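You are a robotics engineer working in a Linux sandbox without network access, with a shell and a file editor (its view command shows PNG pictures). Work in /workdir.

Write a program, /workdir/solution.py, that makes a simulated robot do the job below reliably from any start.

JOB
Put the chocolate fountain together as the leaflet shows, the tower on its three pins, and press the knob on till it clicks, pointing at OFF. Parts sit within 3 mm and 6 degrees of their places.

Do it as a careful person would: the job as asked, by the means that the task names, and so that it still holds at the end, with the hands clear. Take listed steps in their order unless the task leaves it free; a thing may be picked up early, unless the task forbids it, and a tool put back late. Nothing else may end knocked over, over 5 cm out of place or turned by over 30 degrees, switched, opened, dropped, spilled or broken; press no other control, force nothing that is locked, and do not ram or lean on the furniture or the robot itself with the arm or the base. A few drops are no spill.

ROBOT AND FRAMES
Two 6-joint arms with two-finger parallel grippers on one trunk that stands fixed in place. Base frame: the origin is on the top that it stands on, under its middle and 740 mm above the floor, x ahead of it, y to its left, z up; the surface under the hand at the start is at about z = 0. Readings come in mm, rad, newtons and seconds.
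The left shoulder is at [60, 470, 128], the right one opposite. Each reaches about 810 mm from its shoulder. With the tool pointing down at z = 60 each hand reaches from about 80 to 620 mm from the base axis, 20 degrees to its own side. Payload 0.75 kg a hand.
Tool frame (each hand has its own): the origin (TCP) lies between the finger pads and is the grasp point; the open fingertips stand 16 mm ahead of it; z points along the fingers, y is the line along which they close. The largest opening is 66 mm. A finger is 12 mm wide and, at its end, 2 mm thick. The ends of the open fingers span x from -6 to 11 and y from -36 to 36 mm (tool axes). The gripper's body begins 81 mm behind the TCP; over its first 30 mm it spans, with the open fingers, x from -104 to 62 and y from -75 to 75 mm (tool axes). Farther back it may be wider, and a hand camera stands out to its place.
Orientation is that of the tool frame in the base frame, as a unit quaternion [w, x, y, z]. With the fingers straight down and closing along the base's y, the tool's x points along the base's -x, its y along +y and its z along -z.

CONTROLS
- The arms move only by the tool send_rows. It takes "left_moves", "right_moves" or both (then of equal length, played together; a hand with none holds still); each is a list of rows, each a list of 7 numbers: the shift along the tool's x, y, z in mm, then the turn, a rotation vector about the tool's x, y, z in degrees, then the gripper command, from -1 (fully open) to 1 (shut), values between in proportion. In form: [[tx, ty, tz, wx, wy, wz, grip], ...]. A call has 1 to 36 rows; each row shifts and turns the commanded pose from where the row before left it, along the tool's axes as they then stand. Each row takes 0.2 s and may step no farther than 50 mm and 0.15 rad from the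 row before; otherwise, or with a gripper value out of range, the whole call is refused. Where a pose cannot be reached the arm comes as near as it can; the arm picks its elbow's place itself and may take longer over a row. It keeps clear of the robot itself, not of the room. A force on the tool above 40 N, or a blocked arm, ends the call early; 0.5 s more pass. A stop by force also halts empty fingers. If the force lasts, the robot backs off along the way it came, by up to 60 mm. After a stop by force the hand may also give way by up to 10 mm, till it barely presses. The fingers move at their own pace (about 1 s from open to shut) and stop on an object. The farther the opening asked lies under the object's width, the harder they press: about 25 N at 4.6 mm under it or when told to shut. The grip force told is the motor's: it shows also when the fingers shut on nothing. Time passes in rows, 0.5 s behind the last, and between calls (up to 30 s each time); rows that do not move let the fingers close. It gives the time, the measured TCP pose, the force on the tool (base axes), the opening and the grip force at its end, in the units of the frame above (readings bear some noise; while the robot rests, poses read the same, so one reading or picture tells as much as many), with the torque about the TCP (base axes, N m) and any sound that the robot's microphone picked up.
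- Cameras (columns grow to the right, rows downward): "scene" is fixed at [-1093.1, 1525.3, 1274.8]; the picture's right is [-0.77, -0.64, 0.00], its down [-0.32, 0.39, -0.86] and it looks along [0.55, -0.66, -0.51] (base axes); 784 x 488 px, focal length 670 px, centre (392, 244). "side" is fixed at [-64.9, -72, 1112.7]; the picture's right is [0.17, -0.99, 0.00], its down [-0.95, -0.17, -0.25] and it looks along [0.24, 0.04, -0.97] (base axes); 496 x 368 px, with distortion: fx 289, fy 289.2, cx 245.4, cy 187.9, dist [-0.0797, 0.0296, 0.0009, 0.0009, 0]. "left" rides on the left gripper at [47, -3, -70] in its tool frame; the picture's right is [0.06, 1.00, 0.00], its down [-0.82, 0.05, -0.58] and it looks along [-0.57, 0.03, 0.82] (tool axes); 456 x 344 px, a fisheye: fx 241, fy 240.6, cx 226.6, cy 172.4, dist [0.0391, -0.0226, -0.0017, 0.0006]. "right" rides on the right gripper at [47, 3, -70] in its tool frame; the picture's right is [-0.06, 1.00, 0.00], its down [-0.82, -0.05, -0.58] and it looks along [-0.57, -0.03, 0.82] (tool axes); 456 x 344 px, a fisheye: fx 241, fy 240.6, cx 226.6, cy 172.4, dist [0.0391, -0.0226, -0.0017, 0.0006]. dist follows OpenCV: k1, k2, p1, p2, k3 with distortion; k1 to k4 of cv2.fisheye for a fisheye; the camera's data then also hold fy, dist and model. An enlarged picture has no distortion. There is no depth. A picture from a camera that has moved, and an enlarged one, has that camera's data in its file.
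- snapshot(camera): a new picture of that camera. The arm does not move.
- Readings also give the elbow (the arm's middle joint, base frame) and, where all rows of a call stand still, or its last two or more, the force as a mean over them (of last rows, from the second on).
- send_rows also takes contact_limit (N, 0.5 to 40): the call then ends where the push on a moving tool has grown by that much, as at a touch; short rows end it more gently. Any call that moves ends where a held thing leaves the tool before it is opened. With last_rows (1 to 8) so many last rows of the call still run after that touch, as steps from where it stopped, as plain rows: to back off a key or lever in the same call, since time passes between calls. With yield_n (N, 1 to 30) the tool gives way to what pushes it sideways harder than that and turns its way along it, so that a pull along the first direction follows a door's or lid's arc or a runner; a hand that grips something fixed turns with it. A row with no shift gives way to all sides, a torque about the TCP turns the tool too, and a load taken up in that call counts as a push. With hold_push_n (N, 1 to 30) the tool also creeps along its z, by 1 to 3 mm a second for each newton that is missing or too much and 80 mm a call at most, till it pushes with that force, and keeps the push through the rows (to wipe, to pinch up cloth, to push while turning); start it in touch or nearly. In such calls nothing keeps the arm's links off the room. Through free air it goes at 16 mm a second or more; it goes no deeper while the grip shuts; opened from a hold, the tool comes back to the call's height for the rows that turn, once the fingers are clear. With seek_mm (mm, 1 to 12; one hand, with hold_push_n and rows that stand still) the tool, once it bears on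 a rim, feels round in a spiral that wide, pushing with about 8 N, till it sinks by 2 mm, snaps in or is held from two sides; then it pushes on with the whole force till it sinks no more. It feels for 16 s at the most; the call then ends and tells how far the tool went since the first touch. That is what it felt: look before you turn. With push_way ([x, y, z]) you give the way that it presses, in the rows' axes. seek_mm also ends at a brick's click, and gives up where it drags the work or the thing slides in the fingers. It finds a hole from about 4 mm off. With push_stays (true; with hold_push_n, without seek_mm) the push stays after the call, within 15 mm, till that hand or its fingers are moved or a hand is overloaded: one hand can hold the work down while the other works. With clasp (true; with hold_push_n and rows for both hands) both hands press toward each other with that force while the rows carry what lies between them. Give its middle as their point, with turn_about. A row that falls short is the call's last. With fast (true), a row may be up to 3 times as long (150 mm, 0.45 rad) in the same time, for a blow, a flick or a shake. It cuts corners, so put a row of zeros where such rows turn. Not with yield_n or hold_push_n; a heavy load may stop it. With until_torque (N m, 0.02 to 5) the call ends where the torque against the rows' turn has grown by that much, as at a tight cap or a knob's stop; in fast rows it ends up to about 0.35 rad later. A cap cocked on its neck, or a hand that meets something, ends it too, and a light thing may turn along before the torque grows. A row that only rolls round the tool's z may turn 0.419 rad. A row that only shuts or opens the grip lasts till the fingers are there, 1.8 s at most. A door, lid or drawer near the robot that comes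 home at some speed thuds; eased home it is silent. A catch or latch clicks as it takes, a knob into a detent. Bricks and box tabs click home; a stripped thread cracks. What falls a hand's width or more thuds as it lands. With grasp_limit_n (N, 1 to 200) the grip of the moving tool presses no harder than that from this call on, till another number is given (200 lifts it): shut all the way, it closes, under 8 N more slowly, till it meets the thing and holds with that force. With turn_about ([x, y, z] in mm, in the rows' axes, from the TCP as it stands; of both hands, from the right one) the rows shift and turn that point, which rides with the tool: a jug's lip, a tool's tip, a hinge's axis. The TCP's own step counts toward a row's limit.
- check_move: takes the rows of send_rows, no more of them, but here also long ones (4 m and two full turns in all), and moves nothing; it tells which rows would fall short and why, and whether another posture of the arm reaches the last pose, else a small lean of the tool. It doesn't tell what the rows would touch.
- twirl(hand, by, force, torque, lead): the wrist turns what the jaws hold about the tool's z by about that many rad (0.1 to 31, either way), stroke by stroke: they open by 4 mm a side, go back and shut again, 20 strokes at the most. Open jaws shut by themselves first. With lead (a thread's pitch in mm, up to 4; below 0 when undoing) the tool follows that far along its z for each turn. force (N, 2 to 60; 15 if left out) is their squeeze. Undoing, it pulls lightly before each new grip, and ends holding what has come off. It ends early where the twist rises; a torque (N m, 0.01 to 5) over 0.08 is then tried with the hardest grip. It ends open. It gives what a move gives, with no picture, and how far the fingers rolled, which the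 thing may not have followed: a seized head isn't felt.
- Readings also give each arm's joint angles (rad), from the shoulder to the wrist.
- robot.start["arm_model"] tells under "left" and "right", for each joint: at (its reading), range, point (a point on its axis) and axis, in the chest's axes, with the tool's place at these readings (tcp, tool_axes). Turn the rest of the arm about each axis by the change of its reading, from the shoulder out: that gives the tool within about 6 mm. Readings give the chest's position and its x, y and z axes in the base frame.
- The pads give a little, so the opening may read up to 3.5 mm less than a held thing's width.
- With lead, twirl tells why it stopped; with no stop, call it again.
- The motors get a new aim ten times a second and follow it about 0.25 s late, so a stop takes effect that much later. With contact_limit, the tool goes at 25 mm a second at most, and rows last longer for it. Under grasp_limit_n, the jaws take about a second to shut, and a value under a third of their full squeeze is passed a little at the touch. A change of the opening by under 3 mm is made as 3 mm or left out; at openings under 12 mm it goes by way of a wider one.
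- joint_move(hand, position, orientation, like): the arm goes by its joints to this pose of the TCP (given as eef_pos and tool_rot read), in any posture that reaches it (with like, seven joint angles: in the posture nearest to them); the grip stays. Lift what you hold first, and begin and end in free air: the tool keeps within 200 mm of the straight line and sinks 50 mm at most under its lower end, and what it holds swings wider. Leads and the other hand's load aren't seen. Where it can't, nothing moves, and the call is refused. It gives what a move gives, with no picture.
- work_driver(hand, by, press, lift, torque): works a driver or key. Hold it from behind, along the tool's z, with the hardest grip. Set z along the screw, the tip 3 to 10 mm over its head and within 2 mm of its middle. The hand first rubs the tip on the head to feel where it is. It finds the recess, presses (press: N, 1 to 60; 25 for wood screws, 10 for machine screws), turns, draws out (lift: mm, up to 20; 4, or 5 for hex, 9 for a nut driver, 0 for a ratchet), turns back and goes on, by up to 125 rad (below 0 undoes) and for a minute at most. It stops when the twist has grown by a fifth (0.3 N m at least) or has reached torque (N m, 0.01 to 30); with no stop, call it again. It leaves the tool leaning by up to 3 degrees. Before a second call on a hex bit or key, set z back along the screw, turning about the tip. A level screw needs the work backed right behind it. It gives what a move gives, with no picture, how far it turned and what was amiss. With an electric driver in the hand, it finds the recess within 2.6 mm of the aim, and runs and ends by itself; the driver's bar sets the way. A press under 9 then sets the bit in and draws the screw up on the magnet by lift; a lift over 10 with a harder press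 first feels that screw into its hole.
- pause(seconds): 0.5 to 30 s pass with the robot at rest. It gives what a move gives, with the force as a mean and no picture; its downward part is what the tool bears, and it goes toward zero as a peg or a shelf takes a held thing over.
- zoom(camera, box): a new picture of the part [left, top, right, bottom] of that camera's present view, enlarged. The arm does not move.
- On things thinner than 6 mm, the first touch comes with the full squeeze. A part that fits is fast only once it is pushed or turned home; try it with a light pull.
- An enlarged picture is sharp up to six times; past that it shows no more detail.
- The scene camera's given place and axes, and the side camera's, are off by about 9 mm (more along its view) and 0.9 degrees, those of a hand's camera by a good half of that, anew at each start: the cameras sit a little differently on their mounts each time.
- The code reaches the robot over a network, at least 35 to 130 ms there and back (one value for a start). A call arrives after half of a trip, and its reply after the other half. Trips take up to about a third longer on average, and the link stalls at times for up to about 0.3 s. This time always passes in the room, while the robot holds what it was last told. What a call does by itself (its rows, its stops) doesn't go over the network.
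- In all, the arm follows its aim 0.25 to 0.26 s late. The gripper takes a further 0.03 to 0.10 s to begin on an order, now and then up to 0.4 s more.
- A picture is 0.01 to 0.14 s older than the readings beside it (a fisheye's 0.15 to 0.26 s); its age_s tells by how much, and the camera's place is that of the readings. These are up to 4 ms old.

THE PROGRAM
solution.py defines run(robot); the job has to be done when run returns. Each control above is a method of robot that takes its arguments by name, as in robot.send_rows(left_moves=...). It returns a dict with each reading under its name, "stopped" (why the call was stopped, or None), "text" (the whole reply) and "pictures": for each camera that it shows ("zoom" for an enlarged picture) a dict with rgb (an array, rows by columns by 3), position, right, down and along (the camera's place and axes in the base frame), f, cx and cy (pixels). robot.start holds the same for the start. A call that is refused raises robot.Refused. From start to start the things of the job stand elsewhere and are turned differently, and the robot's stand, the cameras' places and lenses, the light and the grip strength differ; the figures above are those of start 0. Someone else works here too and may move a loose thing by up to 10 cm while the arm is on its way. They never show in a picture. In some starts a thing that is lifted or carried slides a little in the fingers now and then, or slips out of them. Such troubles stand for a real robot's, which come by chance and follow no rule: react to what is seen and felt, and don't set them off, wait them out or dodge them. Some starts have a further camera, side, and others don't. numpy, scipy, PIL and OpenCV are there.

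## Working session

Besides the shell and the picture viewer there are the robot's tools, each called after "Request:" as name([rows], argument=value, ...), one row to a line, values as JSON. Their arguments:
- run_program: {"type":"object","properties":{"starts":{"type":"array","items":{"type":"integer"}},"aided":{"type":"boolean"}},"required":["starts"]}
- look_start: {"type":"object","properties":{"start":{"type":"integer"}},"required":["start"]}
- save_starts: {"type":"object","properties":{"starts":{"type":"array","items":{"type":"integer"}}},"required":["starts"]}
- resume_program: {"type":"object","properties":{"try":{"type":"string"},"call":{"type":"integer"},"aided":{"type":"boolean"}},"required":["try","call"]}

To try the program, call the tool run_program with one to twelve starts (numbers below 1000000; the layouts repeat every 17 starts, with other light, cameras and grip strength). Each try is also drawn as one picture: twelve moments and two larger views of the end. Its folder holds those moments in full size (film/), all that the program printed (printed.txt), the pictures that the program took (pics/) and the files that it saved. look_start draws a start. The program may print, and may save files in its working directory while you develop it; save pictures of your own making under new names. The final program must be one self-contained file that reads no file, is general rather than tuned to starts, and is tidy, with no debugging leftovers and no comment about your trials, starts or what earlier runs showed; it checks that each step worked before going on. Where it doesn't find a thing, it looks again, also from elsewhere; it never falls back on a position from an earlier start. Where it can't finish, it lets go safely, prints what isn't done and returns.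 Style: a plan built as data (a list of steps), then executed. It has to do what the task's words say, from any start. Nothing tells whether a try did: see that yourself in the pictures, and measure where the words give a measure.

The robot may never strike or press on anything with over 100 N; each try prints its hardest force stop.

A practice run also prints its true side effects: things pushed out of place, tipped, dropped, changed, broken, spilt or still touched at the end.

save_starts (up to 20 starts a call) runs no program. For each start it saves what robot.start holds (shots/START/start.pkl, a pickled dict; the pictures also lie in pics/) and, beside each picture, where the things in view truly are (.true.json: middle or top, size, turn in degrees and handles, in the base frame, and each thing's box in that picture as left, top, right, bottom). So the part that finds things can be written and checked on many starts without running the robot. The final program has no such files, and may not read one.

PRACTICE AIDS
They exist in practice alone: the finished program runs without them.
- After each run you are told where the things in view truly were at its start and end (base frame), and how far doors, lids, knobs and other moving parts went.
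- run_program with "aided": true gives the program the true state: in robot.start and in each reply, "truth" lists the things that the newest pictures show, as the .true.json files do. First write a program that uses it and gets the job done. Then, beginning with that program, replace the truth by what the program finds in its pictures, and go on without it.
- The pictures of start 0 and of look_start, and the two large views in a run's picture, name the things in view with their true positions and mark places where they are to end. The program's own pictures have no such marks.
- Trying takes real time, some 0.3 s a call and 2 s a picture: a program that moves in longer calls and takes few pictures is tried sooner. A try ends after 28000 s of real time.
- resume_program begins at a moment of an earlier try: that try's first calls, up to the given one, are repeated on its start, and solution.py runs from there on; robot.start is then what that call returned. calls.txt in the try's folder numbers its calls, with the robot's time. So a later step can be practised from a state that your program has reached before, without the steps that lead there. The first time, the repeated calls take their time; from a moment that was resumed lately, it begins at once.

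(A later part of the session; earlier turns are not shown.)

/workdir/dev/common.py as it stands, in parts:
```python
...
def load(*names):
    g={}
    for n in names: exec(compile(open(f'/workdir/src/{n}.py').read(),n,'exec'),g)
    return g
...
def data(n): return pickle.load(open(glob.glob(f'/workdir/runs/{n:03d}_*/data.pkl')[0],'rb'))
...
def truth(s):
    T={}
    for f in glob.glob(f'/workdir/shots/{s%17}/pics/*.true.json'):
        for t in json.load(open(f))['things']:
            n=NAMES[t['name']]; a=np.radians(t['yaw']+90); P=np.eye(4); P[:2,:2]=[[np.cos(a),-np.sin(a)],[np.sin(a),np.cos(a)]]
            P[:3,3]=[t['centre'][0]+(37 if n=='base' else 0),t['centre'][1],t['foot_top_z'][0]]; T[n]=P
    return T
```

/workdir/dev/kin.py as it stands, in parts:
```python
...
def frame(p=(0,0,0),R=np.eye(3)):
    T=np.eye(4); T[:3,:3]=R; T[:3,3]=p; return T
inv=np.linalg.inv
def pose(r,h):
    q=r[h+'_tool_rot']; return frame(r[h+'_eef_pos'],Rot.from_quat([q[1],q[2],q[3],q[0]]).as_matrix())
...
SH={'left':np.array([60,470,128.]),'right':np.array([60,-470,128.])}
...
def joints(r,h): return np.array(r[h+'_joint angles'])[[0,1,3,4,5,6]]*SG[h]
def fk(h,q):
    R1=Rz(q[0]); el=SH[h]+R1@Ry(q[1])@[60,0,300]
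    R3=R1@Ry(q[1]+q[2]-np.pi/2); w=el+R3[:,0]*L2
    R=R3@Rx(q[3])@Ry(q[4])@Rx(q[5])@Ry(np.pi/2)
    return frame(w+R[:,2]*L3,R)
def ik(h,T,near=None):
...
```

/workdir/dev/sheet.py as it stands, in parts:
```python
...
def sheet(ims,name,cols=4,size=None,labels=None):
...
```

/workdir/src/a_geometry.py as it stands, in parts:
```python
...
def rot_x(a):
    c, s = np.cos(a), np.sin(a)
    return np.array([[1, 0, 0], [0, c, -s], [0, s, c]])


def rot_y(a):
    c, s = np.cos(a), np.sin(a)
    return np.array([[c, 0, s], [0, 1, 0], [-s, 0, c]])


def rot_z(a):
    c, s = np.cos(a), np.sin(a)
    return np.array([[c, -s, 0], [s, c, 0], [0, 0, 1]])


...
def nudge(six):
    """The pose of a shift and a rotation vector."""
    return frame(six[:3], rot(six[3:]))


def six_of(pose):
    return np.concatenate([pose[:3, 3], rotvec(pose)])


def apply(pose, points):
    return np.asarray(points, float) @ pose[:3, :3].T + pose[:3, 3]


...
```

```bash
cd /workdir && cat dev/kin.py dev/rig.py dev/common.py dev/sheet.py dev/t5.py solution.py
```

```text
import numpy as np, cv2
np.set_printoptions(precision=2,suppress=True,linewidth=200)
def rot(v):
    return cv2.Rodrigues(np.asarray(v,float).reshape(3))[0]
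from scipy.spatial.transform import Rotation as Rot
def rotvec(R): return Rot.from_matrix(R).as_rotvec()
def Rx(a): c,s=np.cos(a),np.sin(a); return np.array([[1,0,0],[0,c,-s],[0,s,c]])
def Ry(a): c,s=np.cos(a),np.sin(a); return np.array([[c,0,s],[0,1,0],[-s,0,c]])
def Rz(a): c,s=np.cos(a),np.sin(a); return np.array([[c,-s,0],[s,c,0],[0,0,1]])
def frame(p=(0,0,0),R=np.eye(3)):
    T=np.eye(4); T[:3,:3]=R; T[:3,3]=p; return T
inv=np.linalg.inv
def pose(r,h):
    q=r[h+'_tool_rot']; return frame(r[h+'_eef_pos'],Rot.from_quat([q[1],q[2],q[3],q[0]]).as_matrix())
def wrap(a): return (a+np.pi)%(2*np.pi)-np.pi
L1=np.hypot(60,300); E1=np.arctan2(300,60); L2=299.7; L3=199.7
LO=np.array([-3.05433,-1.81514,0.03491,-3.05433,-1.8326,-3.05433]); HI=np.array([3.05433,1.22173,3.10669,3.05433,2.19911,3.05433])
SH={'left':np.array([60,470,128.]),'right':np.array([60,-470,128.])}
SG={'left':np.array([-1,1,1,-1,1,-1]),'right':np.ones(6)}
def joints(r,h): return np.array(r[h+'_joint angles'])[[0,1,3,4,5,6]]*SG[h]
def fk(h,q):
    R1=Rz(q[0]); el=SH[h]+R1@Ry(q[1])@[60,0,300]
    R3=R1@Ry(q[1]+q[2]-np.pi/2); w=el+R3[:,0]*L2
    R=R3@Rx(q[3])@Ry(q[4])@Rx(q[5])@Ry(np.pi/2)
    return frame(w+R[:,2]*L3,R)
def ik(h,T,near=None):
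    w=T[:3,3]-T[:3,2]*L3-SH[h]
    d=np.linalg.norm(w)
    if d>L1+L2-1e-6: return None
    q0=np.arctan2(w[1],w[0]); e=np.arctan2(w[2],np.hypot(w[0],w[1]))
    q1=E1-e-np.arccos((L1**2+d*d-L2**2)/(2*L1*d))
    q2=np.pi/2-q1-e+np.arccos((L2**2+d*d-L1**2)/(2*L2*d))
    W=(Rz(q0)@Ry(q1+q2-np.pi/2)).T@T[:3,:3]@Ry(-np.pi/2)
    q4=np.arccos(np.clip(W[0,0],-1,1)); q3=np.arctan2(W[1,0],-W[2,0]); q5=np.arctan2(W[0,1],W[0,2])
    a=np.array([q0,q1,q2,q3,q4,q5]); b=np.array([q0,q1,q2,wrap(q3+np.pi),-q4,wrap(q5+np.pi)])
    if near is not None and np.abs(b-near).sum()<np.abs(a-near).sum(): return b
    return a
def tool(az,tilt,roll=0):
    "az: azimuth of finger direction, tilt from straight down, roll about tool z (deg)"
    return Rz(np.radians(az))@Ry(np.pi-np.radians(tilt))@Rz(np.radians(roll))
def ok(q,m=0.03): return q is not None and (q>LO+m).all() and (q<HI-m).all()
from kin import *
import pickle
CAM={h:frame([47,s*3,-70],np.array([[-s*0.06,1,0],[-0.82,-s*0.05,-0.58],[-0.57,-s*0.03,0.82]]).T) for h,s in (('left',-1),('right',1))}
def campose(p): return frame(p['position'],np.array([p['right'],p['down'],p['along']]).T)
def proj(p,X,C=None):
    C=campose(p) if C is None else C
    P=(np.atleast_2d(X)-C[:3,3])@C[:3,:3]
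    if p.get('model')=='fisheye':
        r=np.hypot(P[:,0],P[:,1])+1e-9; t=np.arctan2(r,P[:,2]); k=p['dist']
        d=t*(1+k[0]*t**2+k[1]*t**4+k[2]*t**6+k[3]*t**8); xy=P[:,:2]*(d/r)[:,None]
    else:
        xy=P[:,:2]/P[:,2:]
        if 'dist' in p:
            k=p['dist']; r2=(xy**2).sum(1); xy=xy*(1+k[0]*r2+k[1]*r2**2)[:,None]
    return xy*[p['f'],p.get('fy',p['f'])]+[p['cx'],p['cy']]
class Rig:
    def __init__(s,robot):
        s.r=robot; s.last=robot.start; s.C={h:pose(robot.start,h) for h in SH}; s.g={h:-1 for h in SH}; s.log=[]; s.pics=[]
        s.P=dict(robot.start['pictures'])
        s.cam={h:inv(s.C[h])@campose(s.P[h]) for h in SH}
    def rows(s,h,Ts,**k):
        rows=[]; C=s.C[h]
        for T in Ts:
            D=inv(C)@T; rows.append(list(map(float,D[:3,3]))+list(map(float,np.degrees(rotvec(D[:3,:3]))))+[float(s.g[h])]); C=T
        for i in range(0,len(rows),36):
            s.last=s.r.send_rows(**{h+'_moves':rows[i:i+36]},**k)
            if s.last['stopped']: print('STOP',s.last['stopped'])
        s.log.append((h,s.C[h],Ts,{k:v for k,v in s.last.items() if k not in('pictures','text')}))
        s.C[h]=C
        return s.last
    def line(s,h,T,mm=30,rad=0.12,**k):
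        C=s.C[h]; w=rotvec(T[:3,:3]@C[:3,:3].T); d=T[:3,3]-C[:3,3]
        n=max(1,int(np.ceil(max(np.linalg.norm(d)/mm,np.linalg.norm(w)/rad))))
        return s.rows(h,[frame(C[:3,3]+d*i/n,rot(w*i/n)@C[:3,:3]) for i in range(1,n+1)],**k)
    def jmove(s,h,T):
        q0=ik(h,s.C[h],joints(s.last,h)); q1=ik(h,T,q0); assert ok(q1),(h,T,q1)
        n=1
        while True:
            Ts=[fk(h,q0+(q1-q0)*i/n) for i in range(n+1)]
            D=[inv(a)@b for a,b in zip(Ts,Ts[1:])]
            if max(max(np.linalg.norm(d[:3,3])/35,np.linalg.norm(rotvec(d[:3,:3]))/0.13) for d in D)<=1: break
            n+=1
        return s.rows(h,Ts[1:])
    def grip(s,h,g,**k): s.g[h]=g; return s.rows(h,[s.C[h]],**k)
    def keep(s,cam,p,tag):
        p=dict(p,cam=cam,tag=tag,read={k:v for k,v in s.last.items() if k not in('pictures','text')},cmd=dict(s.C)); s.pics.append(p); return p
    def snap(s,cam,tag=''):
        return s.keep(cam,s.r.snapshot(camera=cam)['pictures'][cam],tag)
    def zoom(s,cam,X,R,tag=''):
        p=s.P[cam]; C=pose(s.last,cam)@s.cam[cam] if cam in SH else campose(p)
        u,v=proj(p,np.array(X,float),C)[0]; r=max(R*p['f']/np.linalg.norm(X-C[:3,3]),38); H,W=p['rgb'].shape[:2]
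        box=[int(max(0,u-r)),int(max(0,v-r)),int(min(W,u+r)),int(min(H,v+r))]
        return s.keep(cam,s.r.zoom(camera=cam,box=box)['pictures']['zoom'],tag)
    def view(s,h,X,az,el,dist,roll=0):
        "tool pose whose camera looks at X; el = angle of the line of sight from straight down"
        R=tool(az,el-35,roll); c=R@s.cam[h][:3,2]
        return frame(np.array(X)-c*dist-R@s.cam[h][:3,3],R)
    def save(s):
        pickle.dump(dict(log=s.log,pics=s.pics,start=s.r.start),open('data.pkl','wb'))
def azim(h,X): d=np.array(X)-SH[h]; return np.degrees(np.arctan2(d[1],d[0]))
import sys,glob,pickle,json,time
sys.path.insert(0,'/workdir/dev')
from sheet import sheet
def load(*names):
    g={}
    for n in names: exec(compile(open(f'/workdir/src/{n}.py').read(),n,'exec'),g)
    return g
import numpy as np
np.set_printoptions(precision=2,suppress=True,linewidth=200)
def data(n): return pickle.load(open(glob.glob(f'/workdir/runs/{n:03d}_*/data.pkl')[0],'rb'))
import cv2
def draw(G,pic,items,scale=1,others=()):
    im=cv2.resize(pic.rgb,None,fx=scale,fy=scale,interpolation=cv2.INTER_CUBIC)
    cols=[(0,255,0),(0,255,255),(255,0,255),(255,255,0),(60,120,255)]
    for k,(shape,pose) in enumerate(items):
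        o=G['Outline'](pic,shape,pose,[x for j,x in enumerate(items) if j!=k]+list(others),6/scale)
        for u,v in (o.pixels(pose)+0.5)*scale-0.5: cv2.circle(im,(int(round(u*8)),int(round(v*8))),5,cols[k%5],-1,cv2.LINE_AA,3)
    return im
def campose(p):
    R=np.array([p['right'],p['down'],p['along']]).T; u,_,v=np.linalg.svd(R); T=np.eye(4); T[:3,:3]=u@v; T[:3,3]=p['position']; return T
NAMES={'fountain basin':'basin','fountain auger':'auger','fountain tower':'tower','large fountain tier':'large','middle fountain tier':'middle','small fountain tier':'small','fountain crown':'crown','fountain knob':'knob','fountain base':'base','auger stand':'stand','leaflet':'leaflet'}
def truth(s):
    T={}
    for f in glob.glob(f'/workdir/shots/{s%17}/pics/*.true.json'):
        for t in json.load(open(f))['things']:
            n=NAMES[t['name']]; a=np.radians(t['yaw']+90); P=np.eye(4); P[:2,:2]=[[np.cos(a),-np.sin(a)],[np.sin(a),np.cos(a)]]
            P[:3,3]=[t['centre'][0]+(37 if n=='base' else 0),t['centre'][1],t['foot_top_z'][0]]; T[n]=P
    return T
import cv2,numpy as np
def sheet(ims,name,cols=4,size=None,labels=None):
    out=[]
    for i,im in enumerate(ims):
        im=np.ascontiguousarray(im)
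        if size: 
            s=min(size[0]/im.shape[1],size[1]/im.shape[0]); im=cv2.resize(im,None,fx=s,fy=s,interpolation=cv2.INTER_AREA if s<1 else cv2.INTER_CUBIC)
        out.append(im)
    W=max(i.shape[1] for i in out); H=max(i.shape[0] for i in out)
    rows=(len(out)+cols-1)//cols; S=np.zeros((rows*H,cols*W,3),np.uint8)
    for i,im in enumerate(out):
        y,x=i//cols*H,i%cols*W; S[y:y+im.shape[0],x:x+im.shape[1]]=im
        if labels: cv2.putText(S,str(labels[i]),(x+3,y+14),0,0.45,(0,255,255),1,cv2.LINE_AA)
    cv2.imwrite('/workdir/v/'+name+'.png',S[:,:,::-1])
from common import *
G=load('a_geometry','b_shapes','c_parts','d_pictures'); globals().update(G)
import kin
class Placed:
    def __init__(s,solid,T): s.s,s.T,s.B=solid,T,inv(T)
    def edges(s,eye,step):
        p,t,o=s.s.edges(apply(s.B,eye),step); return apply(s.T,p),t@s.T[:3,:3].T,o@s.T[:3,:3].T
    def hides(s,eye,pts):
        d=unit(eye-pts); c=s.T[:3,3]+[0,0,40]-pts; near=norm(c-d*(c*d).sum(1)[:,None],axis=1)<160
        out=np.zeros(len(pts),bool); out[near]=s.s.hides(apply(s.B,eye),apply(s.B,pts[near])); return out
def fingers(p,mount):
    best=None
    for dz in (-6,-3,0,3,6):
        f=fit_shape([p],finger_shape(65.9),mount@nudge([0,0,dz,0,0,0]),np.diag([4.5,4.5,2,.005,.005,.005])**2)
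        if best is None or f.match>best.match: best=f
    return best
if __name__=='__main__':
  out={}
  for s in (2,19,45):
    D=pickle.load(open(f'/workdir/runs/007_start{s}/data.pkl','rb')); T=truth(s)
    print(s,list(D['start']['pictures']))
    NM={'large':'large tier','middle':'middle tier','small':'small tier'}
    world=[Placed(x,T[n]) for n in T if n not in('leaflet','stand','auger') for x in SHAPES[NM.get(n,n)][:(4 if n=='base' else 1)]]
    res=[]; own={}
    for p in D['pics']:
        h=p['cam']; pic=Picture(p); M=kin.pose(p['read'],h); C=campose(p)
        if h not in own: f=fingers(pic,inv(C)@M); own[h]=f.pose; print(h,'mount',f.match,six_of(inv(inv(C)@M)@f.pose))
        # spread about the camera
        A=np.eye(6); A[:3,3:]=np.cross(np.eye(3),M[:3,3]+[0,0,150]).T*-1
        S=np.diag([8,8,8,.035,.035,.035])**2
        c=M[:3,3]+[0,0,150]; A=np.eye(6); A[:3,3:]=np.array([[0,-c[2],c[1]],[c[2],0,-c[0]],[-c[1],c[0],0]])
        f=fit_shape([pic],world,inv(C),A@S@A.T,[(finger_shape(65.9),own[h])],tries=4)
        res.append(dict(h=h,tag=p['tag'],read=p['read'],cmd=p['cmd'][h],M=M,C=C,true=inv(f.pose),info=f.information,match=f.match,own=own[h]))
    print(np.array([r['match'] for r in res]))
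    out[s]=res
  pickle.dump(out,open('/workdir/dev/armdata.pkl','wb'))
import sys; sys.path.insert(0,'/workdir/dev')
from rig import *
def run(robot):
    R=Rig(robot); rng=np.random.default_rng(int(abs(robot.start['left_eef_pos'][0])*10))
    R.jmove('right',frame([300,-470,260],tool(0,0)))
    for h in ('left','right'):
        n=0
        while n<26:
            X=np.array([rng.uniform(280,420),rng.uniform(60,260) if h=='left' else rng.uniform(-80,150),30])
            az=azim(h,X)+rng.uniform(-50,50); tilt=rng.uniform(-8,50) if n%2 else rng.uniform(-5,10)
            T=R.view(h,X,az,tilt+22,rng.uniform(230,430))
            q=ik(h,T,joints(R.last,h))
            if not ok(q,0.12) or T[2,3]<(215 if h=='left' else 160) or np.hypot(*(T[:2,3]-SH[h][:2]))<220 or np.hypot(*T[:2,3])<230 or q[4]<0.25 or abs(q[3])>1.6 or T[0,3]>420: continue
            n+=1
            R.jmove(h,T); R.rows(h,[T]); R.snap(h,'wide')
            if n in (7,14):
                for j in range(6):
                    for s in (1,-1):
                        d=np.zeros(6); d[j]=s*0.06
                        R.jmove(h,fk(h,q+d)); R.jmove(h,T); R.rows(h,[T]); R.snap(h,f'back {j} {s}')
        R.jmove(h,frame([300,470*(1 if h=='left' else -1),260],tool(0,0)))
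    R.save()
```

```bash
cd /workdir/dev && cat > t6.py <<'EOF'
from common import *
G=load('a_geometry'); globals().update(G)
import kin
A=pickle.load(open('armdata.pkl','rb'))
for s in A:
  for h in ('left','right'):
    print('start',s,h)
    for r in A[s]:
        if r['h']!=h: continue
        if not r['tag'].startswith('back'): continue
        q=kin.joints(r['read'],h); qm=kin.ik(h,r['M'],q); qc=kin.ik(h,r['cmd'],q)
        Tt=r['true']@r['own']
        qt=kin.ik(h,Tt,q)
        print(r['tag'].ljust(10),'meas-cmd',np.degrees(qm-qc),' true-meas',np.degrees(qt-qm), six_of(inv(r['M'])@Tt)*[1,1,1,57.3,57.3,57.3])
  break
EOF
python t6.py
```

```text
start 2 left
back 0 1   meas-cmd [ 0.21  0.83 -0.25  0.12  0.05  0.  ]  true-meas [ 0.81  0.41 -0.6  -0.27  0.74 -1.2 ] [-0.2   2.67 -1.44  0.32  0.57 -1.95]
back 0 -1  meas-cmd [-0.28  0.75  0.01  0.29 -0.03  0.01]  true-meas [ 0.7   0.2  -0.43 -0.21  0.65 -1.31] [ 0.51  2.37 -1.41  0.26  0.44 -1.95]
back 1 1   meas-cmd [-0.23  0.87  0.05  0.4  -0.14 -0.03]  true-meas [ 0.77  0.26 -0.5  -0.23  0.66 -1.23] [ 0.18  2.6  -1.51  0.29  0.45 -1.94]
back 1 -1  meas-cmd [-0.1  -0.67  0.12  0.25 -0.25 -0.08]  true-meas [ 0.83  0.42 -0.72 -0.29  0.86 -1.12] [-0.13  2.64 -2.01  0.32  0.58 -1.89]
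back 2 1   meas-cmd [-0.1  -0.52  0.72  0.17 -0.29 -0.09]  true-meas [ 0.7   0.39 -0.62 -0.18  0.76 -1.22] [-0.12  2.43 -1.61  0.21  0.55 -1.87]
back 2 -1  meas-cmd [-0.29 -0.45 -0.39  0.34 -0.18 -0.03]  true-meas [ 0.66  0.39 -0.64 -0.2   0.78 -1.35] [-0.09  2.21 -1.69  0.22  0.55 -1.96]
back 3 1   meas-cmd [-0.24 -0.41 -0.1   0.34 -0.25 -0.2 ]  true-meas [ 0.93  0.33 -0.62 -0.32  0.83 -0.97] [ 0.23  3.02 -1.84  0.36  0.57 -1.82]
back 3 -1  meas-cmd [-0.11 -0.36 -0.17 -0.   -0.02 -0.13]  true-meas [ 0.76  0.23 -0.41 -0.16  0.58 -1.18] [ 0.17  2.79 -1.2   0.21  0.4  -1.9 ]
back 4 1   meas-cmd [-0.12 -0.33 -0.05  0.22  0.19 -0.11]  true-meas [ 0.79  0.31 -0.61 -0.26  0.73 -1.19] [ 0.03  2.56 -1.88  0.31  0.45 -1.92]
back 4 -1  meas-cmd [-0.23 -0.39  0.    0.29 -0.53 -0.2 ]  true-meas [ 0.74  0.36 -0.58 -0.25  0.77 -1.2 ] [ 0.06  2.38 -1.52  0.28  0.57 -1.88]
back 5 1   meas-cmd [-0.33 -0.32 -0.01  0.36 -0.17 -0.03]  true-meas [ 0.76  0.34 -0.59 -0.24  0.7  -1.26] [-0.11  2.49 -1.62  0.28  0.48 -1.96]
back 5 -1  meas-cmd [-0.27 -0.28 -0.    0.3  -0.12 -0.24]  true-meas [ 0.83  0.38 -0.66 -0.24  0.73 -1.13] [-0.35  2.77 -1.83  0.29  0.47 -1.89]
back 0 1   meas-cmd [-0.09 -0.2   0.3   0.59 -0.19  0.08]  true-meas [ 0.42 -0.37  0.38 -0.11  0.4  -1.4 ] [-0.69  3.96 -1.25 -0.26  0.28 -1.76]
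back 0 -1  meas-cmd [-0.36 -0.24  0.5   0.37 -0.26  0.07]  true-meas [ 0.36 -0.34  0.26  0.    0.49 -1.41] [-0.56  3.98 -1.53 -0.32  0.19 -1.75]
back 1 1   meas-cmd [-0.42  1.75  0.29  0.67 -0.35  0.02]  true-meas [ 0.36 -0.27  0.22 -0.04  0.48 -1.39] [-0.7   3.66 -1.22 -0.31  0.24 -1.72]
back 1 -1  meas-cmd [-0.44 -0.46  0.47  0.69 -0.44  0.01]  true-meas [ 0.44 -0.39  0.33 -0.13  0.46 -1.35] [-0.67  4.19 -1.58 -0.25  0.29 -1.71]
back 2 1   meas-cmd [-0.34 -0.27  0.55  0.65 -0.29 -0.01]  true-meas [ 0.44 -0.29  0.24 -0.08  0.55 -1.32] [-0.9   4.18 -1.35 -0.35  0.3  -1.71]
back 2 -1  meas-cmd [-0.32 -0.21  0.09  0.75 -0.18  0.14]  true-meas [ 0.38 -0.47  0.56 -0.03  0.36 -1.44] [-0.48  4.29 -1.06 -0.33  0.23 -1.81]
back 3 1   meas-cmd [-0.35 -0.18  0.1   0.52 -0.13  0.  ]  true-meas [ 0.39 -0.55  0.63  0.01  0.28 -1.38] [-0.6   4.47 -1.34 -0.27  0.16 -1.78]
back 3 -1  meas-cmd [-0.36 -0.09  0.14  0.52  0.   -0.  ]  true-meas [ 0.39 -0.38  0.42 -0.1   0.44 -1.41] [-0.42  4.1  -1.12 -0.33  0.31 -1.75]
back 4 1   meas-cmd [-0.34 -0.06  0.19  0.7  -0.04 -0.01]  true-meas [ 0.35 -0.49  0.55 -0.03  0.34 -1.38] [-0.24  4.2  -1.26 -0.29  0.21 -1.72]
back 4 -1  meas-cmd [-0.39 -0.06  0.16  0.64 -0.37 -0.07]  true-meas [ 0.42 -0.39  0.33 -0.1   0.52 -1.41] [-0.56  4.37 -1.58 -0.32  0.29 -1.77]
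back 5 1   meas-cmd [-0.34  0.12 -0.12  0.47 -0.05  0.11]  true-meas [ 0.35 -0.63  0.69 -0.    0.27 -1.43] [-0.04  4.55 -1.62 -0.24  0.15 -1.78]
back 5 -1  meas-cmd [-0.36 -0.02  0.1   0.79 -0.06 -0.33]  true-meas [ 0.33 -0.35  0.37 -0.05  0.43 -1.46] [-0.35  3.81 -1.08 -0.34  0.25 -1.77]
start 2 right
back 0 1   meas-cmd [ 0.43  1.67  0.31 -0.75 -0.08  0.14]  true-meas [-1.03 -0.26 -0.05  2.39  0.49 -3.02] [ 2.1   0.84 -1.83 -2.56 -0.5  -2.37]
back 0 -1  meas-cmd [ 0.15  1.58  0.44 -0.77 -0.12  0.27]  true-meas [-1.07 -0.25 -0.14  2.45  0.54 -3.13] [ 2.07  0.68 -2.2  -2.61 -0.54 -2.45]
back 1 1   meas-cmd [ 0.15  1.74  0.39 -0.79  0.02  0.28]  true-meas [-1.07 -0.27 -0.05  2.47  0.46 -3.16] [ 2.03  0.79 -1.9  -2.63 -0.57 -2.49]
back 1 -1  meas-cmd [ 0.18 -0.42  0.33 -0.53  0.03  0.29]  true-meas [-1.27 -0.37  0.05  2.63  0.43 -3.41] [ 2.65 -0.02 -2.07 -2.77 -0.64 -2.57]
back 2 1   meas-cmd [ 0.15 -0.21  0.77 -0.54 -0.    0.21]  true-meas [-1.21 -0.3  -0.05  2.62  0.49 -3.28] [ 2.32  0.35 -2.12 -2.77 -0.62 -2.49]
back 2 -1  meas-cmd [ 0.12 -0.11 -0.19 -0.47  0.1   0.22]  true-meas [-1.12 -0.36  0.04  2.5   0.39 -3.21] [ 2.27  0.57 -2.06 -2.61 -0.63 -2.49]
back 3 1   meas-cmd [ 0.17 -0.05  0.02 -0.5   0.08  0.12]  true-meas [-1.13 -0.42  0.15  2.53  0.32 -3.26] [ 2.49  0.6  -1.96 -2.64 -0.67 -2.53]
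back 3 -1  meas-cmd [ 0.22 -0.02  0.02 -0.85  0.07  0.24]  true-meas [-1.1  -0.34  0.01  2.47  0.46 -3.22] [ 2.43  0.6  -2.02 -2.6  -0.55 -2.51]
back 4 1   meas-cmd [ 0.22  0.03 -0.01 -0.58  0.45  0.25]  true-meas [-1.22 -0.45  0.21  2.59  0.28 -3.43] [ 2.65  0.21 -1.81 -2.72 -0.7  -2.65]
back 4 -1  meas-cmd [ 0.2   0.01  0.04 -0.58 -0.22  0.15]  true-meas [-1.04 -0.35  0.1   2.47  0.34 -3.1 ] [ 2.13  1.02 -1.76 -2.58 -0.61 -2.44]
back 5 1   meas-cmd [ 0.18  0.01  0.13 -0.54  0.07  0.38]  true-meas [-1.1  -0.34 -0.    2.47  0.46 -3.31] [ 2.36  0.63 -2.14 -2.6  -0.57 -2.61]
back 5 -1  meas-cmd [ 0.2   0.05  0.11 -0.58  0.04 -0.01]  true-meas [-1.14 -0.27 -0.13  2.52  0.58 -3.45] [ 2.34  0.43 -2.27 -2.67 -0.54 -2.71]
back 0 1   meas-cmd [  4.53  12.4  -12.04 -12.64   6.34  10.85]  true-meas [-1.   -0.77  0.52  2.46  0.14 -3.08] [ 3.46 -0.59 -2.15 -2.46 -0.11 -2.51]
back 0 -1  meas-cmd [  4.37  11.05 -11.08 -12.86   5.93  11.07]  true-meas [-1.05 -0.72  0.45  2.54  0.17 -2.99] [ 3.34 -0.59 -2.   -2.54 -0.08 -2.37]
back 1 1   meas-cmd [  4.29  12.49 -11.45 -12.65   6.07  10.96]  true-meas [-0.95 -0.69  0.4   2.45  0.21 -3.  ] [ 3.26 -0.16 -2.21 -2.46 -0.08 -2.46]
back 1 -1  meas-cmd [  4.57   9.9  -11.35 -12.96   5.91  10.95]  true-meas [-1.06 -0.65  0.29  2.55  0.3  -3.03] [ 3.31 -0.69 -2.29 -2.52 -0.04 -2.39]
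back 2 1   meas-cmd [  4.32  10.21 -11.42 -12.72   6.06  11.18]  true-meas [-1.01 -0.6   0.16  2.49  0.36 -3.08] [ 3.08 -0.5  -2.56 -2.48 -0.05 -2.47]
back 2 -1  meas-cmd [  4.57  10.54 -11.98 -12.9    5.97  10.7 ]  true-meas [-1.07 -0.49  0.    2.5   0.56 -3.17] [ 3.23 -1.   -2.41 -2.49  0.08 -2.49]
back 3 1   meas-cmd [  4.46  10.66 -12.04 -12.48   5.95  11.  ]  true-meas [-1.02 -0.63  0.26  2.49  0.34 -3.09] [ 3.28 -0.58 -2.43 -2.47 -0.02 -2.48]
back 3 -1  meas-cmd [  4.45  10.62 -11.72 -12.91   6.04  10.77]  true-meas [-1.04 -0.61  0.1   2.37  0.55 -3.12] [ 3.66 -1.23 -2.88 -2.37  0.07 -2.45]
back 4 1   meas-cmd [  4.42  10.69 -11.81 -12.62   6.58  10.99]  true-meas [-1.07 -0.64  0.27  2.53  0.29 -3.15] [ 3.23 -0.88 -2.26 -2.52 -0.06 -2.52]
back 4 -1  meas-cmd [  4.42  10.55 -11.56 -12.64   5.27  10.87]  true-meas [-1.01 -0.55  0.1   2.49  0.46 -3.08] [ 3.16 -0.59 -2.56 -2.47  0.02 -2.43]
back 5 1   meas-cmd [  4.41  10.66 -11.7  -12.77   5.81  11.2 ]  true-meas [-0.99 -0.63  0.25  2.47  0.38 -3.06] [ 3.39 -0.4  -2.46 -2.46  0.02 -2.47]
back 5 -1  meas-cmd [  4.39  10.78 -12.   -12.6    6.21  10.48]  true-meas [-1.   -0.72  0.4   2.47  0.27 -3.03] [ 3.54 -0.48 -2.46 -2.45 -0.07 -2.44]
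```

```bash
cd /workdir/dev && head -20 ../runs/007_start2/printed.txt; head -20 ../runs/007_start19/printed.txt; head ../runs/007_start45/printed.txt; cat > t7.py <<'EOF'
from common import *
G=load('a_geometry'); globals().update(G)
import kin
from scipy.optimize import least_squares
A=pickle.load(open('armdata.pkl','rb'))
def chain(h,q):
    R1=rot_z(q[0]); S=kin.SH[h]; R2=R1@rot_y(q[1]); el=S+R2@[60,0,300]
    R3=R1@rot_y(q[1]+q[2]-np.pi/2); w=el+R3[:,0]*kin.L2
    R4=R3@rot_x(q[3]); R5=R4@rot_y(q[4]); R=R5@rot_x(q[5])@rot_y(np.pi/2)
    axes=np.array([UP,R1[:,1],R1[:,1],R3[:,0],R4[:,1],R5[:,0]]); pts=np.array([S,S,el,w,w,w])
    return axes,pts,frame(w+R[:,2]*kin.L3,R)
def torque(h,q):
    ax,p,T=chain(h,q)
    masses=[(0.8,(p[1]+p[2])/2,1),(0.7,(p[2]+p[3])/2,2),(0.9,apply(T,[-5,0,-100]),5)]
    t=np.zeros(6)
    for m,c,k in masses:
        for j in range(k+1): t[j]+=ax[j]@np.cross(c-p[j],[0,0,-9.81*m])/1000
    return t
def model(x,r,mode):
    h=r['h']; q=kin.ik(h,r['M'],kin.joints(r['read'],h)); t=torque(h,q)
    d=x[:6].copy()
    if 's' in mode: d=d+x[12:18]*t
    if 'g' in mode: d=d+x[24:30]*(q-[0,0.3,1.3,0,1.3,0])
    if 'b' in mode: d=d+x[30:36]*np.tanh(t/0.1)
    T=r['M']@inv(kin.fk(h,q))@kin.fk(h,q+d)
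    B=frame(kin.SH[h])@nudge(x[18:24])@frame(-kin.SH[h])
    return B@T@inv(r['M'])@r['C']@nudge(x[6:12])
for mode in ('','s','sB','sBg','sBb'):
  print('MODE',mode)
  for s in A:
    for h in ('left','right'):
        R=[r for r in A[s] if r['h']==h and r['tag']=='wide']
        sig=np.array([.05]*6+[6]*3+[.02]*3+[.05]*6+([5]*3+[.02]*3 if 'B' in mode else [1e-4]*6)+[.02]*6+[.01]*6)
        Ls=[np.linalg.cholesky(r['info']).T for r in R]
        def res(x):
            return np.concatenate([L@six_of(r['true']@inv(model(x,r,mode))) for r,L in zip(R,Ls)]+[x/sig])
        o=least_squares(res,np.zeros(36),x_scale=sig,loss='soft_l1',f_scale=5)
        x=o.x
        E=np.array([six_of(inv(model(x,r,mode)@r['own'])@r['true']@r['own']) for r in R])*[1,1,1,57.3,57.3,57.3]
        print(s,h.ljust(5),'chi',round(np.sqrt(2*o.cost/len(R)/6),2),'rms',np.sqrt((E**2).mean(0)),'off',np.degrees(x[:6]),'sag',np.degrees(x[13:17]))
        if 'B' in mode: print('        base',x[18:21],np.degrees(x[21:24]),'gain',x[24:30]*100,'back',np.degrees(x[30:36]),'mount',x[6:9],np.degrees(x[9:12]))
EOF
python t7.py
```

```text
MODE 
2 left  chi 0.81 rms [0.5  0.95 0.64 0.16 0.13 0.09] off [ 0.04  0.3  -0.24 -0.11  0.73 -1.98] sag [-0.  0. -0. -0.]Traceback (most recent call last):
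  File "/workdir/dev/t7.py", line 37, in <module>
    o=least_squares(res,np.zeros(36),x_scale=sig,loss='soft_l1',f_scale=5)
    return func(*args, **kwargs)
    vector_fun = VectorFunction(
        fun_wrapped,
    ...<6 lines>...
        workers=workers
    )
    self._update_fun()
    ~~~~~~~~~~~~~~~~^^
    self.f = self.fun_wrapped(xp_copy(self.x))
             ~~~~~~~~~~~~~~~~^^^^^^^^^^^^^^^^^
    return np.atleast_1d(self.fun(x))
                         ~~~~~~~~^^^
    return self.f(x, *self.args, **self.kwargs)
           ~~~~~~^^^^^^^^^^^^^^^^^^^^^^^^^^^^^^
  File "/workdir/dev/t7.py", line 36, in res
    return np.concatenate([L@six_of(r['true']@inv(model(x,r,mode))) for r,L in zip(R,Ls)]+[x/sig])
                                                  ~~~~~^^^^^^^^^^
  File "/workdir/dev/t7.py", line 20, in model
    h=r['h']; q=kin.ik(h,r['M'],kin.joints(r['read'],h)); t=torque(h,q)
                                                            ~~~~~~^^^^^
  File "/workdir/dev/t7.py", line 13, in torque
    ax,p,T=chain(h,q)
           ~~~~~^^^^^
  File "/workdir/dev/t7.py", line 7, in chain
    R1=rot_z(q[0]); S=kin.SH[h]; R2=R1@rot_y(q[1]); el=S+R2@[60,0,300]
             ~^^^
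TypeError: 'NoneType' object is not subscriptable
```

```bash
cd /workdir/dev && sed -i "s/q=kin.ik(h,r\['M'\],kin.joints(r\['read'\],h)); t=/q=kin.joints(r['read'],h); t=/" t7.py && python t7.py; cat > t8.py <<'EOF'
from common import *
G=load('a_geometry'); globals().update(G)
import kin
for s in (2,19,45):
    D=pickle.load(open(f'/workdir/runs/007_start{s}/data.pkl','rb'))
    prev=0
    for i,(h,C0,Ts,r) in enumerate(D['log']):
        e=six_of(inv(Ts[-1])@kin.pose(r,h))
        if norm(e[:3])>22 and prev<=22: print(s,i,h,e,len(Ts),r['stopped'],'q0',kin.ik(h,C0),'q1',kin.ik(h,Ts[-1]),kin.joints(r,h))
        prev=norm(e[:3])
EOF
python t8.py; sed -n 1,5p ../runs/007_start2/calls.txt
```

```text
MODE 
2 left  chi 0.81 rms [0.5  0.95 0.64 0.16 0.13 0.09] off [ 0.04  0.29 -0.24 -0.11  0.73 -1.98] sag [-0. -0. -0.  0.]
2 right chi 1.01 rms [0.67 0.52 0.92 0.12 0.15 0.06] off [-0.71 -0.34 -0.05  2.28  0.68 -2.05] sag [ 0.  0. -0. -0.]
19 left  chi 1.1 rms [0.77 1.05 0.54 0.17 0.18 0.12] off [ 0.18  0.15 -0.16 -0.03  0.65 -1.96] sag [-0.  0.  0. -0.]
19 right chi 0.87 rms [0.67 0.73 1.14 0.2  0.19 0.07] off [-0.93 -0.31 -0.1   2.22  0.54 -1.54] sag [0. 0. 0. 0.]
45 left  chi 1.27 rms [0.9  1.15 1.04 0.18 0.22 0.09] off [ 0.19 -0.47  0.23 -1.18 -0.53 -0.47] sag [-0.  0.  0. -0.]
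45 right chi 1.22 rms [0.9  1.02 1.07 0.29 0.28 0.16] off [ 0.55  0.   -0.43 -1.65  0.66  2.64] sag [ 0. -0. -0.  0.]
MODE s
2 left  chi 0.8 rms [0.47 0.89 0.63 0.15 0.12 0.09] off [ 0.04  0.16 -0.75 -0.12  0.75 -1.98] sag [ 0.01  0.14  0.09 -0.05]
2 right chi 0.95 rms [0.66 0.48 0.84 0.1  0.13 0.06] off [-0.74 -0.41 -0.77  2.28  0.75 -2.21] sag [ 0.01  0.18  0.2  -0.28]
19 left  chi 1.07 rms [0.76 1.03 0.56 0.17 0.17 0.12] off [ 0.2   0.08  0.1  -0.04  0.57 -1.83] sag [ 0.01 -0.04 -0.26  0.06]
19 right chi 0.84 rms [0.67 0.73 1.06 0.19 0.17 0.07] off [-0.94 -0.38 -0.74  2.22  0.5  -1.54] sag [ 0.01  0.19 -0.2  -0.27]
45 left  chi 1.1 rms [0.82 1.05 0.89 0.18 0.19 0.1 ] off [ 0.18 -0.92  1.19 -1.16 -0.79 -0.36] sag [ 0.05 -0.17  0.47 -0.02]
45 right chi 1.11 rms [0.86 1.11 0.98 0.3  0.26 0.18] off [ 0.54  0.49 -1.14 -1.67  0.85  2.5 ] sag [-0.05  0.12  0.03  0.07]
MODE sB
2 left  chi 0.68 rms [0.51 0.84 0.49 0.15 0.12 0.09] off [-0.25  0.1  -0.34 -0.24  0.75 -1.89] sag [-0.    0.04 -0.47 -0.53]
        base [ 1.26  1.08 -3.86] [ 0.15 -0.09  0.18] gain [0. 0. 0. 0. 0. 0.] back [0. 0. 0. 0. 0. 0.] mount [-2.72  6.04 -6.09] [-0.16  0.06 -0.3 ]
2 right chi 0.76 rms [0.47 0.47 0.72 0.07 0.09 0.07] off [-0.43 -0.36 -0.98  2.23  0.76 -2.31] sag [ 0.    0.2  -0.07 -0.43]
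        base [-0.28 -0.97 -1.7 ] [ 0.1   0.31 -0.3 ] gain [0. 0. 0. 0. 0. 0.] back [0. 0. 0. 0. 0. 0.] mount [3.11 4.39 5.87] [-0.37  0.23 -0.43]
19 left  chi 0.8 rms [0.65 0.91 0.48 0.16 0.14 0.1 ] off [-0.15  0.05 -0.74 -0.12  0.69 -1.89] sag [ 0.02  0.17 -0.62 -0.64]
        base [ 2.1   1.67 -4.85] [ 0.   -0.26  0.05] gain [0. 0. 0. 0. 0. 0.] back [0. 0. 0. 0. 0. 0.] mount [2.24 3.41 0.2 ] [ 0.91  0.35 -0.19]
19 right chi 0.67 rms [0.38 0.67 0.83 0.15 0.1  0.07] off [-0.64 -0.37 -1.09  2.14  0.57 -1.4 ] sag [ 0.01  0.24 -0.26 -0.29]
        base [ 1.28 -1.42 -0.63] [ 0.14  0.29 -0.12] gain [0. 0. 0. 0. 0. 0.] back [0. 0. 0. 0. 0. 0.] mount [ 1.37  0.5  -2.45] [ 0.06  0.3  -0.35]
45 left  chi 0.69 rms [0.51 0.67 0.73 0.13 0.14 0.07] off [ 0.13  0.17 -0.87 -1.15 -0.66 -0.41] sag [-0.01  0.17  0.03 -0.28]
        base [-3.29  2.88 -0.31] [-0.33  0.17  0.2 ] gain [0. 0. 0. 0. 0. 0.] back [0. 0. 0. 0. 0. 0.] mount [-1.57 -3.69 -4.81] [ 0.45 -0.08 -0.05]
45 right chi 0.79 rms [0.5  0.53 0.56 0.15 0.14 0.1 ] off [ 0.66  0.71 -0.5  -1.8   0.88  2.9 ] sag [-0.03 -0.02  0.49  0.39]
        base [1.45 0.53 1.98] [ 0.61  0.25 -0.04] gain [0. 0. 0. 0. 0. 0.] back [0. 0. 0. 0. 0. 0.] mount [ 0.57 -0.53  5.79] [ 0.14 -0.46  0.25]
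MODE sBg
2 left  chi 0.61 rms [0.39 0.75 0.5  0.14 0.1  0.08] off [-0.22 -0.47  0.18 -0.25  0.8  -1.92] sag [ 0.08 -0.09 -0.58  0.09]
        base [ 1.88  0.75 -1.21] [ 0.08 -0.16  0.25] gain [ 0.27 -0.19  0.3  -0.82  0.14 -0.04] back [0. 0. 0. 0. 0. 0.] mount [-2.83  4.8  -2.88] [-0.04  0.07 -0.29]
2 right chi 0.73 rms [0.49 0.49 0.73 0.08 0.09 0.06] off [-0.47 -0.42 -0.65  2.22  0.84 -2.3 ] sag [ 0.02  0.1  -0.48 -0.43]
        base [-0.33 -0.68 -1.73] [ 0.16  0.27 -0.37] gain [ 0.16 -0.11  0.08 -0.52 -0.1   0.07] back [0. 0. 0. 0. 0. 0.] mount [3.   4.21 5.75] [-0.38  0.25 -0.44]
19 left  chi 0.72 rms [0.59 0.81 0.45 0.16 0.13 0.08] off [ 0.03 -0.06 -0.31 -0.13  0.72 -1.95] sag [ 0.02  0.09 -0.43 -0.27]
        base [ 2.72  1.09 -3.45] [-0.07 -0.35  0.02] gain [ 0.36  0.41  0.2  -0.18  0.07 -0.06] back [0. 0. 0. 0. 0. 0.] mount [2.35 2.81 2.1 ] [ 0.98  0.32 -0.17]
19 right chi 0.61 rms [0.37 0.6  0.75 0.14 0.09 0.06] off [-0.81 -0.77 -0.51  2.15  0.92 -1.51] sag [ 0.1   0.01 -0.15 -0.25]
        base [ 1.41 -1.02 -1.82] [ 0.3   0.2  -0.12] gain [ 0.26 -0.6   0.17  0.08 -0.23  0.14] back [0. 0. 0. 0. 0. 0.] mount [ 1.58  0.35 -2.48] [ 0.07  0.21 -0.26]
45 left  chi 0.62 rms [0.51 0.66 0.68 0.13 0.14 0.05] off [ 0.19  0.02  0.19 -1.14 -0.46 -0.44] sag [-0.01 -0.11  0.43 -0.2 ]
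        base [-3.09  2.81 -0.12] [-0.34  0.14  0.11] gain [ 0.02 -0.06 -0.13  0.1  -0.58 -0.15] back [0. 0. 0. 0. 0. 0.] mount [-1.45 -3.75 -3.83] [ 0.51 -0.1  -0.07]
45 right chi 0.74 rms [0.43 0.51 0.58 0.14 0.13 0.1 ] off [ 0.84  1.02 -0.99 -1.82  0.78  2.91] sag [-0.08  0.1  -0.14  0.27]
        base [ 1.48 -0.09  1.77] [ 0.45  0.39 -0.06] gain [-0.23  0.64  0.27 -0.54  0.27  0.03] back [0. 0. 0. 0. 0. 0.] mount [ 0.71 -0.01  4.83] [ 0.16 -0.47  0.28]
MODE sBb
2 left  chi 0.68 rms [0.51 0.84 0.49 0.15 0.12 0.09] off [-0.27  0.08 -0.3  -0.24  0.75 -1.9 ] sag [ 0.    0.04 -0.22 -0.69]
        base [ 1.33  1.05 -3.82] [ 0.14 -0.11  0.2 ] gain [ 0.  0. -0. -0.  0. -0.] back [ 0.    0.   -0.01 -0.04  0.03  0.08] mount [-2.74  6.03 -6.03] [-0.16  0.06 -0.29]
2 right chi 0.75 rms [0.46 0.46 0.71 0.07 0.09 0.07] off [-0.43 -0.34 -1.    2.21  0.77 -2.34] sag [ 0.    0.22 -0.22 -0.48]
        base [-0.26 -0.98 -1.69] [ 0.1   0.31 -0.29] gain [-0.  0. -0.  0. -0.  0.] back [ 0.   -0.01 -0.04  0.06  0.01  0.08] mount [3.18 4.37 5.95] [-0.37  0.21 -0.41]
19 left  chi 0.79 rms [0.64 0.91 0.48 0.16 0.14 0.1 ] off [-0.21  0.02 -0.54 -0.12  0.66 -1.88] sag [ 0.02  0.14 -0.64 -0.85]
        base [ 2.18  1.67 -4.81] [ 0.01 -0.26  0.1 ] gain [ 0.  0.  0.  0. -0.  0.] back [ 0.    0.   -0.02  0.    0.04  0.29] mount [2.22 3.48 0.14] [ 0.91  0.36 -0.22]
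19 right chi 0.67 rms [0.37 0.67 0.84 0.15 0.1  0.07] off [-0.65 -0.34 -1.04  2.14  0.57 -1.41] sag [ 0.01  0.24 -0.32 -0.35]
        base [ 1.26 -1.44 -0.58] [ 0.15  0.29 -0.11] gain [ 0.  0. -0.  0.  0.  0.] back [-0.   -0.01 -0.04  0.01  0.01 -0.07] mount [ 1.38  0.49 -2.44] [ 0.06  0.29 -0.34]
45 left  chi 0.69 rms [0.51 0.67 0.72 0.13 0.14 0.07] off [ 0.24  0.16 -0.68 -1.15 -0.68 -0.43] sag [-0.01  0.14  0.32 -0.65]
        base [-3.28  2.81 -0.43] [-0.34  0.16  0.09] gain [-0. -0. -0.  0. -0.  0.] back [-0.    0.01 -0.03 -0.04  0.06  0.13] mount [-1.53 -3.59 -4.99] [ 0.44 -0.09 -0.03]
45 right chi 0.77 rms [0.46 0.51 0.55 0.15 0.14 0.1 ] off [ 0.7   0.52 -0.56 -1.81  0.91  2.85] sag [-0.02  0.    1.13  0.48]
        base [1.71 0.52 2.25] [ 0.52  0.34 -0.04] gain [-0. -0. -0. -0.  0. -0.] back [ 0.    0.02 -0.02 -0.13 -0.01 -0.07] mount [ 0.7  -0.7   5.96] [ 0.11 -0.51  0.31]
2 184 right [-42.86   0.59   1.79   0.12   0.13  -0.11] 9 None q0 [ 0.88  0.33  1.07 -0.02  1.91 -0.12] q1 [ 1.46 -0.33  2.22 -0.48  1.03  1.2 ] [ 1.34 -0.16  1.96 -0.39  1.23  0.91]
2 232 right [-51.85 -93.29  32.62   0.29   0.09  -0.32] 10 None q0 [ 0.98  0.3   1.31 -0.09  1.67 -0.59] q1 [ 1.33  0.79  0.52 -0.16  1.71  0.86] [ 1.2   0.98  0.24 -0.36  2.    0.33]
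19 7 left [-39.65   1.97   4.22  -0.07   0.06   0.13] 7 None q0 [-0.59 -0.16  1.69  0.    1.74  0.03] q1 [-1.54 -0.46  2.05  0.22  1.53 -1.47] [-1.33 -0.38  1.96  0.18  1.58 -1.14]
45 128 right [-23.94  -0.54  16.46   0.09   0.1   -0.06] 6 None q0 [0.9  0.38 1.23 0.02 1.65 0.17] q1 [ 1.43 -0.18  2.03 -0.41  1.09  1.18] [ 1.33 -0.05  1.89 -0.34  1.2   1.  ]
1 1.4 s send_rows
2 3.5 s send_rows
3 4.3 s send_rows
4 4.3 s snapshot
5 5.7 s send_rows
```

```bash
cd /workdir/dev
python - <<'EOF'
from common import *
ims=[];lab=[]
for s in (2,19,45):
    D=pickle.load(open(f'/workdir/runs/007_start{s}/data.pkl','rb'))
    P=[p for p in D['pics'] if p['tag']=='wide']
    for i in (1,8,30,41):
        ims.append(P[i]['rgb']); lab.append(f'{s} {i}')
sheet(ims,'a',4,labels=lab)
for s in range(17):
    T=truth(s)
    print(s,' '.join(f"{n[:3]}({T[n][0,3]:.0f},{T[n][1,3]:.0f})" for n in ('base','basin','auger','tower','large','middle','small','crown','knob','leaflet') if n in T), 'leafyaw',round(np.degrees(np.arctan2(T['leaflet'][1,0],T['leaflet'][0,0]))))
EOF
```

```text
0 bas(360,100) bas(373,396) aug(445,225) tow(553,165) lar(159,-112) mid(405,-104) sma(326,-229) cro(73,-240) kno(188,212) lea(606,-175) leafyaw 4
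1 bas(310,150) bas(305,447) aug(395,275) tow(531,248) lar(174,-37) mid(327,-35) sma(96,-179) cro(381,-180) kno(66,162) lea(558,-95) leafyaw -2
2 bas(410,150) bas(280,441) aug(553,274) tow(459,413) lar(313,-31) mid(569,140) sma(460,-11) cro(452,-204) kno(186,228) lea(658,-216) leafyaw 4
3 bas(260,100) bas(191,312) aug(356,250) tow(448,374) lar(144,-57) mid(289,-104) sma(-6,-144) cro(116,-331) kno(47,212) lea(514,-267) leafyaw 3
4 bas(410,150) bas(282,432) aug(577,204) tow(674,424) lar(305,-65) mid(456,-13) sma(343,-207) cro(492,-183) kno(579,322) lea(662,-108) leafyaw 3
5 bas(410,150) bas(263,433) aug(520,287) tow(485,465) lar(291,-9) mid(437,-29) sma(250,-164) cro(417,-172) kno(193,195) lea(655,-208) leafyaw -7
6 bas(410,150) bas(287,464) aug(557,157) tow(606,478) lar(362,-16) mid(499,-98) sma(229,-178) cro(401,-239) kno(196,254) lea(669,-150) leafyaw 0
7 bas(410,150) bas(259,402) aug(557,247) tow(539,370) lar(237,-37) mid(440,-71) sma(336,-231) cro(447,-257) kno(161,219) lea(636,-62) leafyaw -1
8 bas(360,0) bas(297,272) aug(454,179) tow(584,180) lar(246,-159) mid(395,-212) sma(136,-335) cro(451,-333) kno(108,145) lea(622,-271) leafyaw -4
9 bas(410,150) bas(277,436) aug(479,297) tow(617,357) lar(160,-4) mid(459,-1) sma(321,-219) cro(494,-153) kno(176,237) lea(673,-138) leafyaw -3
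10 bas(310,150) bas(253,362) aug(427,292) tow(426,461) lar(173,-22) mid(478,127) sma(152,-226) cro(286,-219) kno(124,320) lea(572,-200) leafyaw 3
11 bas(410,150) bas(353,436) aug(575,174) tow(531,444) lar(298,-44) mid(440,-4) sma(267,-209) cro(472,-125) kno(213,264) lea(632,-205) leafyaw 3
12 bas(410,150) bas(342,450) aug(579,237) tow(612,362) lar(239,-43) mid(434,-86) sma(229,-203) cro(346,-213) kno(174,216) lea(651,-145) leafyaw 1
13 bas(410,150) bas(322,412) aug(503,306) tow(508,455) lar(183,-22) mid(571,171) sma(304,-206) cro(449,-160) kno(251,256) lea(645,-181) leafyaw 11
14 bas(410,150) bas(361,516) aug(547,203) tow(379,312) lar(130,76) mid(470,-84) sma(191,-173) cro(474,-211) kno(231,180) lea(665,-156) leafyaw -1
15 bas(410,150) bas(305,457) aug(550,201) tow(604,335) lar(360,-8) mid(210,-14) sma(345,-183) cro(133,-137) kno(488,-12) lea(682,-178) leafyaw 0
16 bas(410,150) bas(321,444) aug(506,282) tow(657,294) lar(286,-42) mid(468,-10) sma(276,-209) cro(431,-144) kno(117,192) lea(664,-132) leafyaw 5
```

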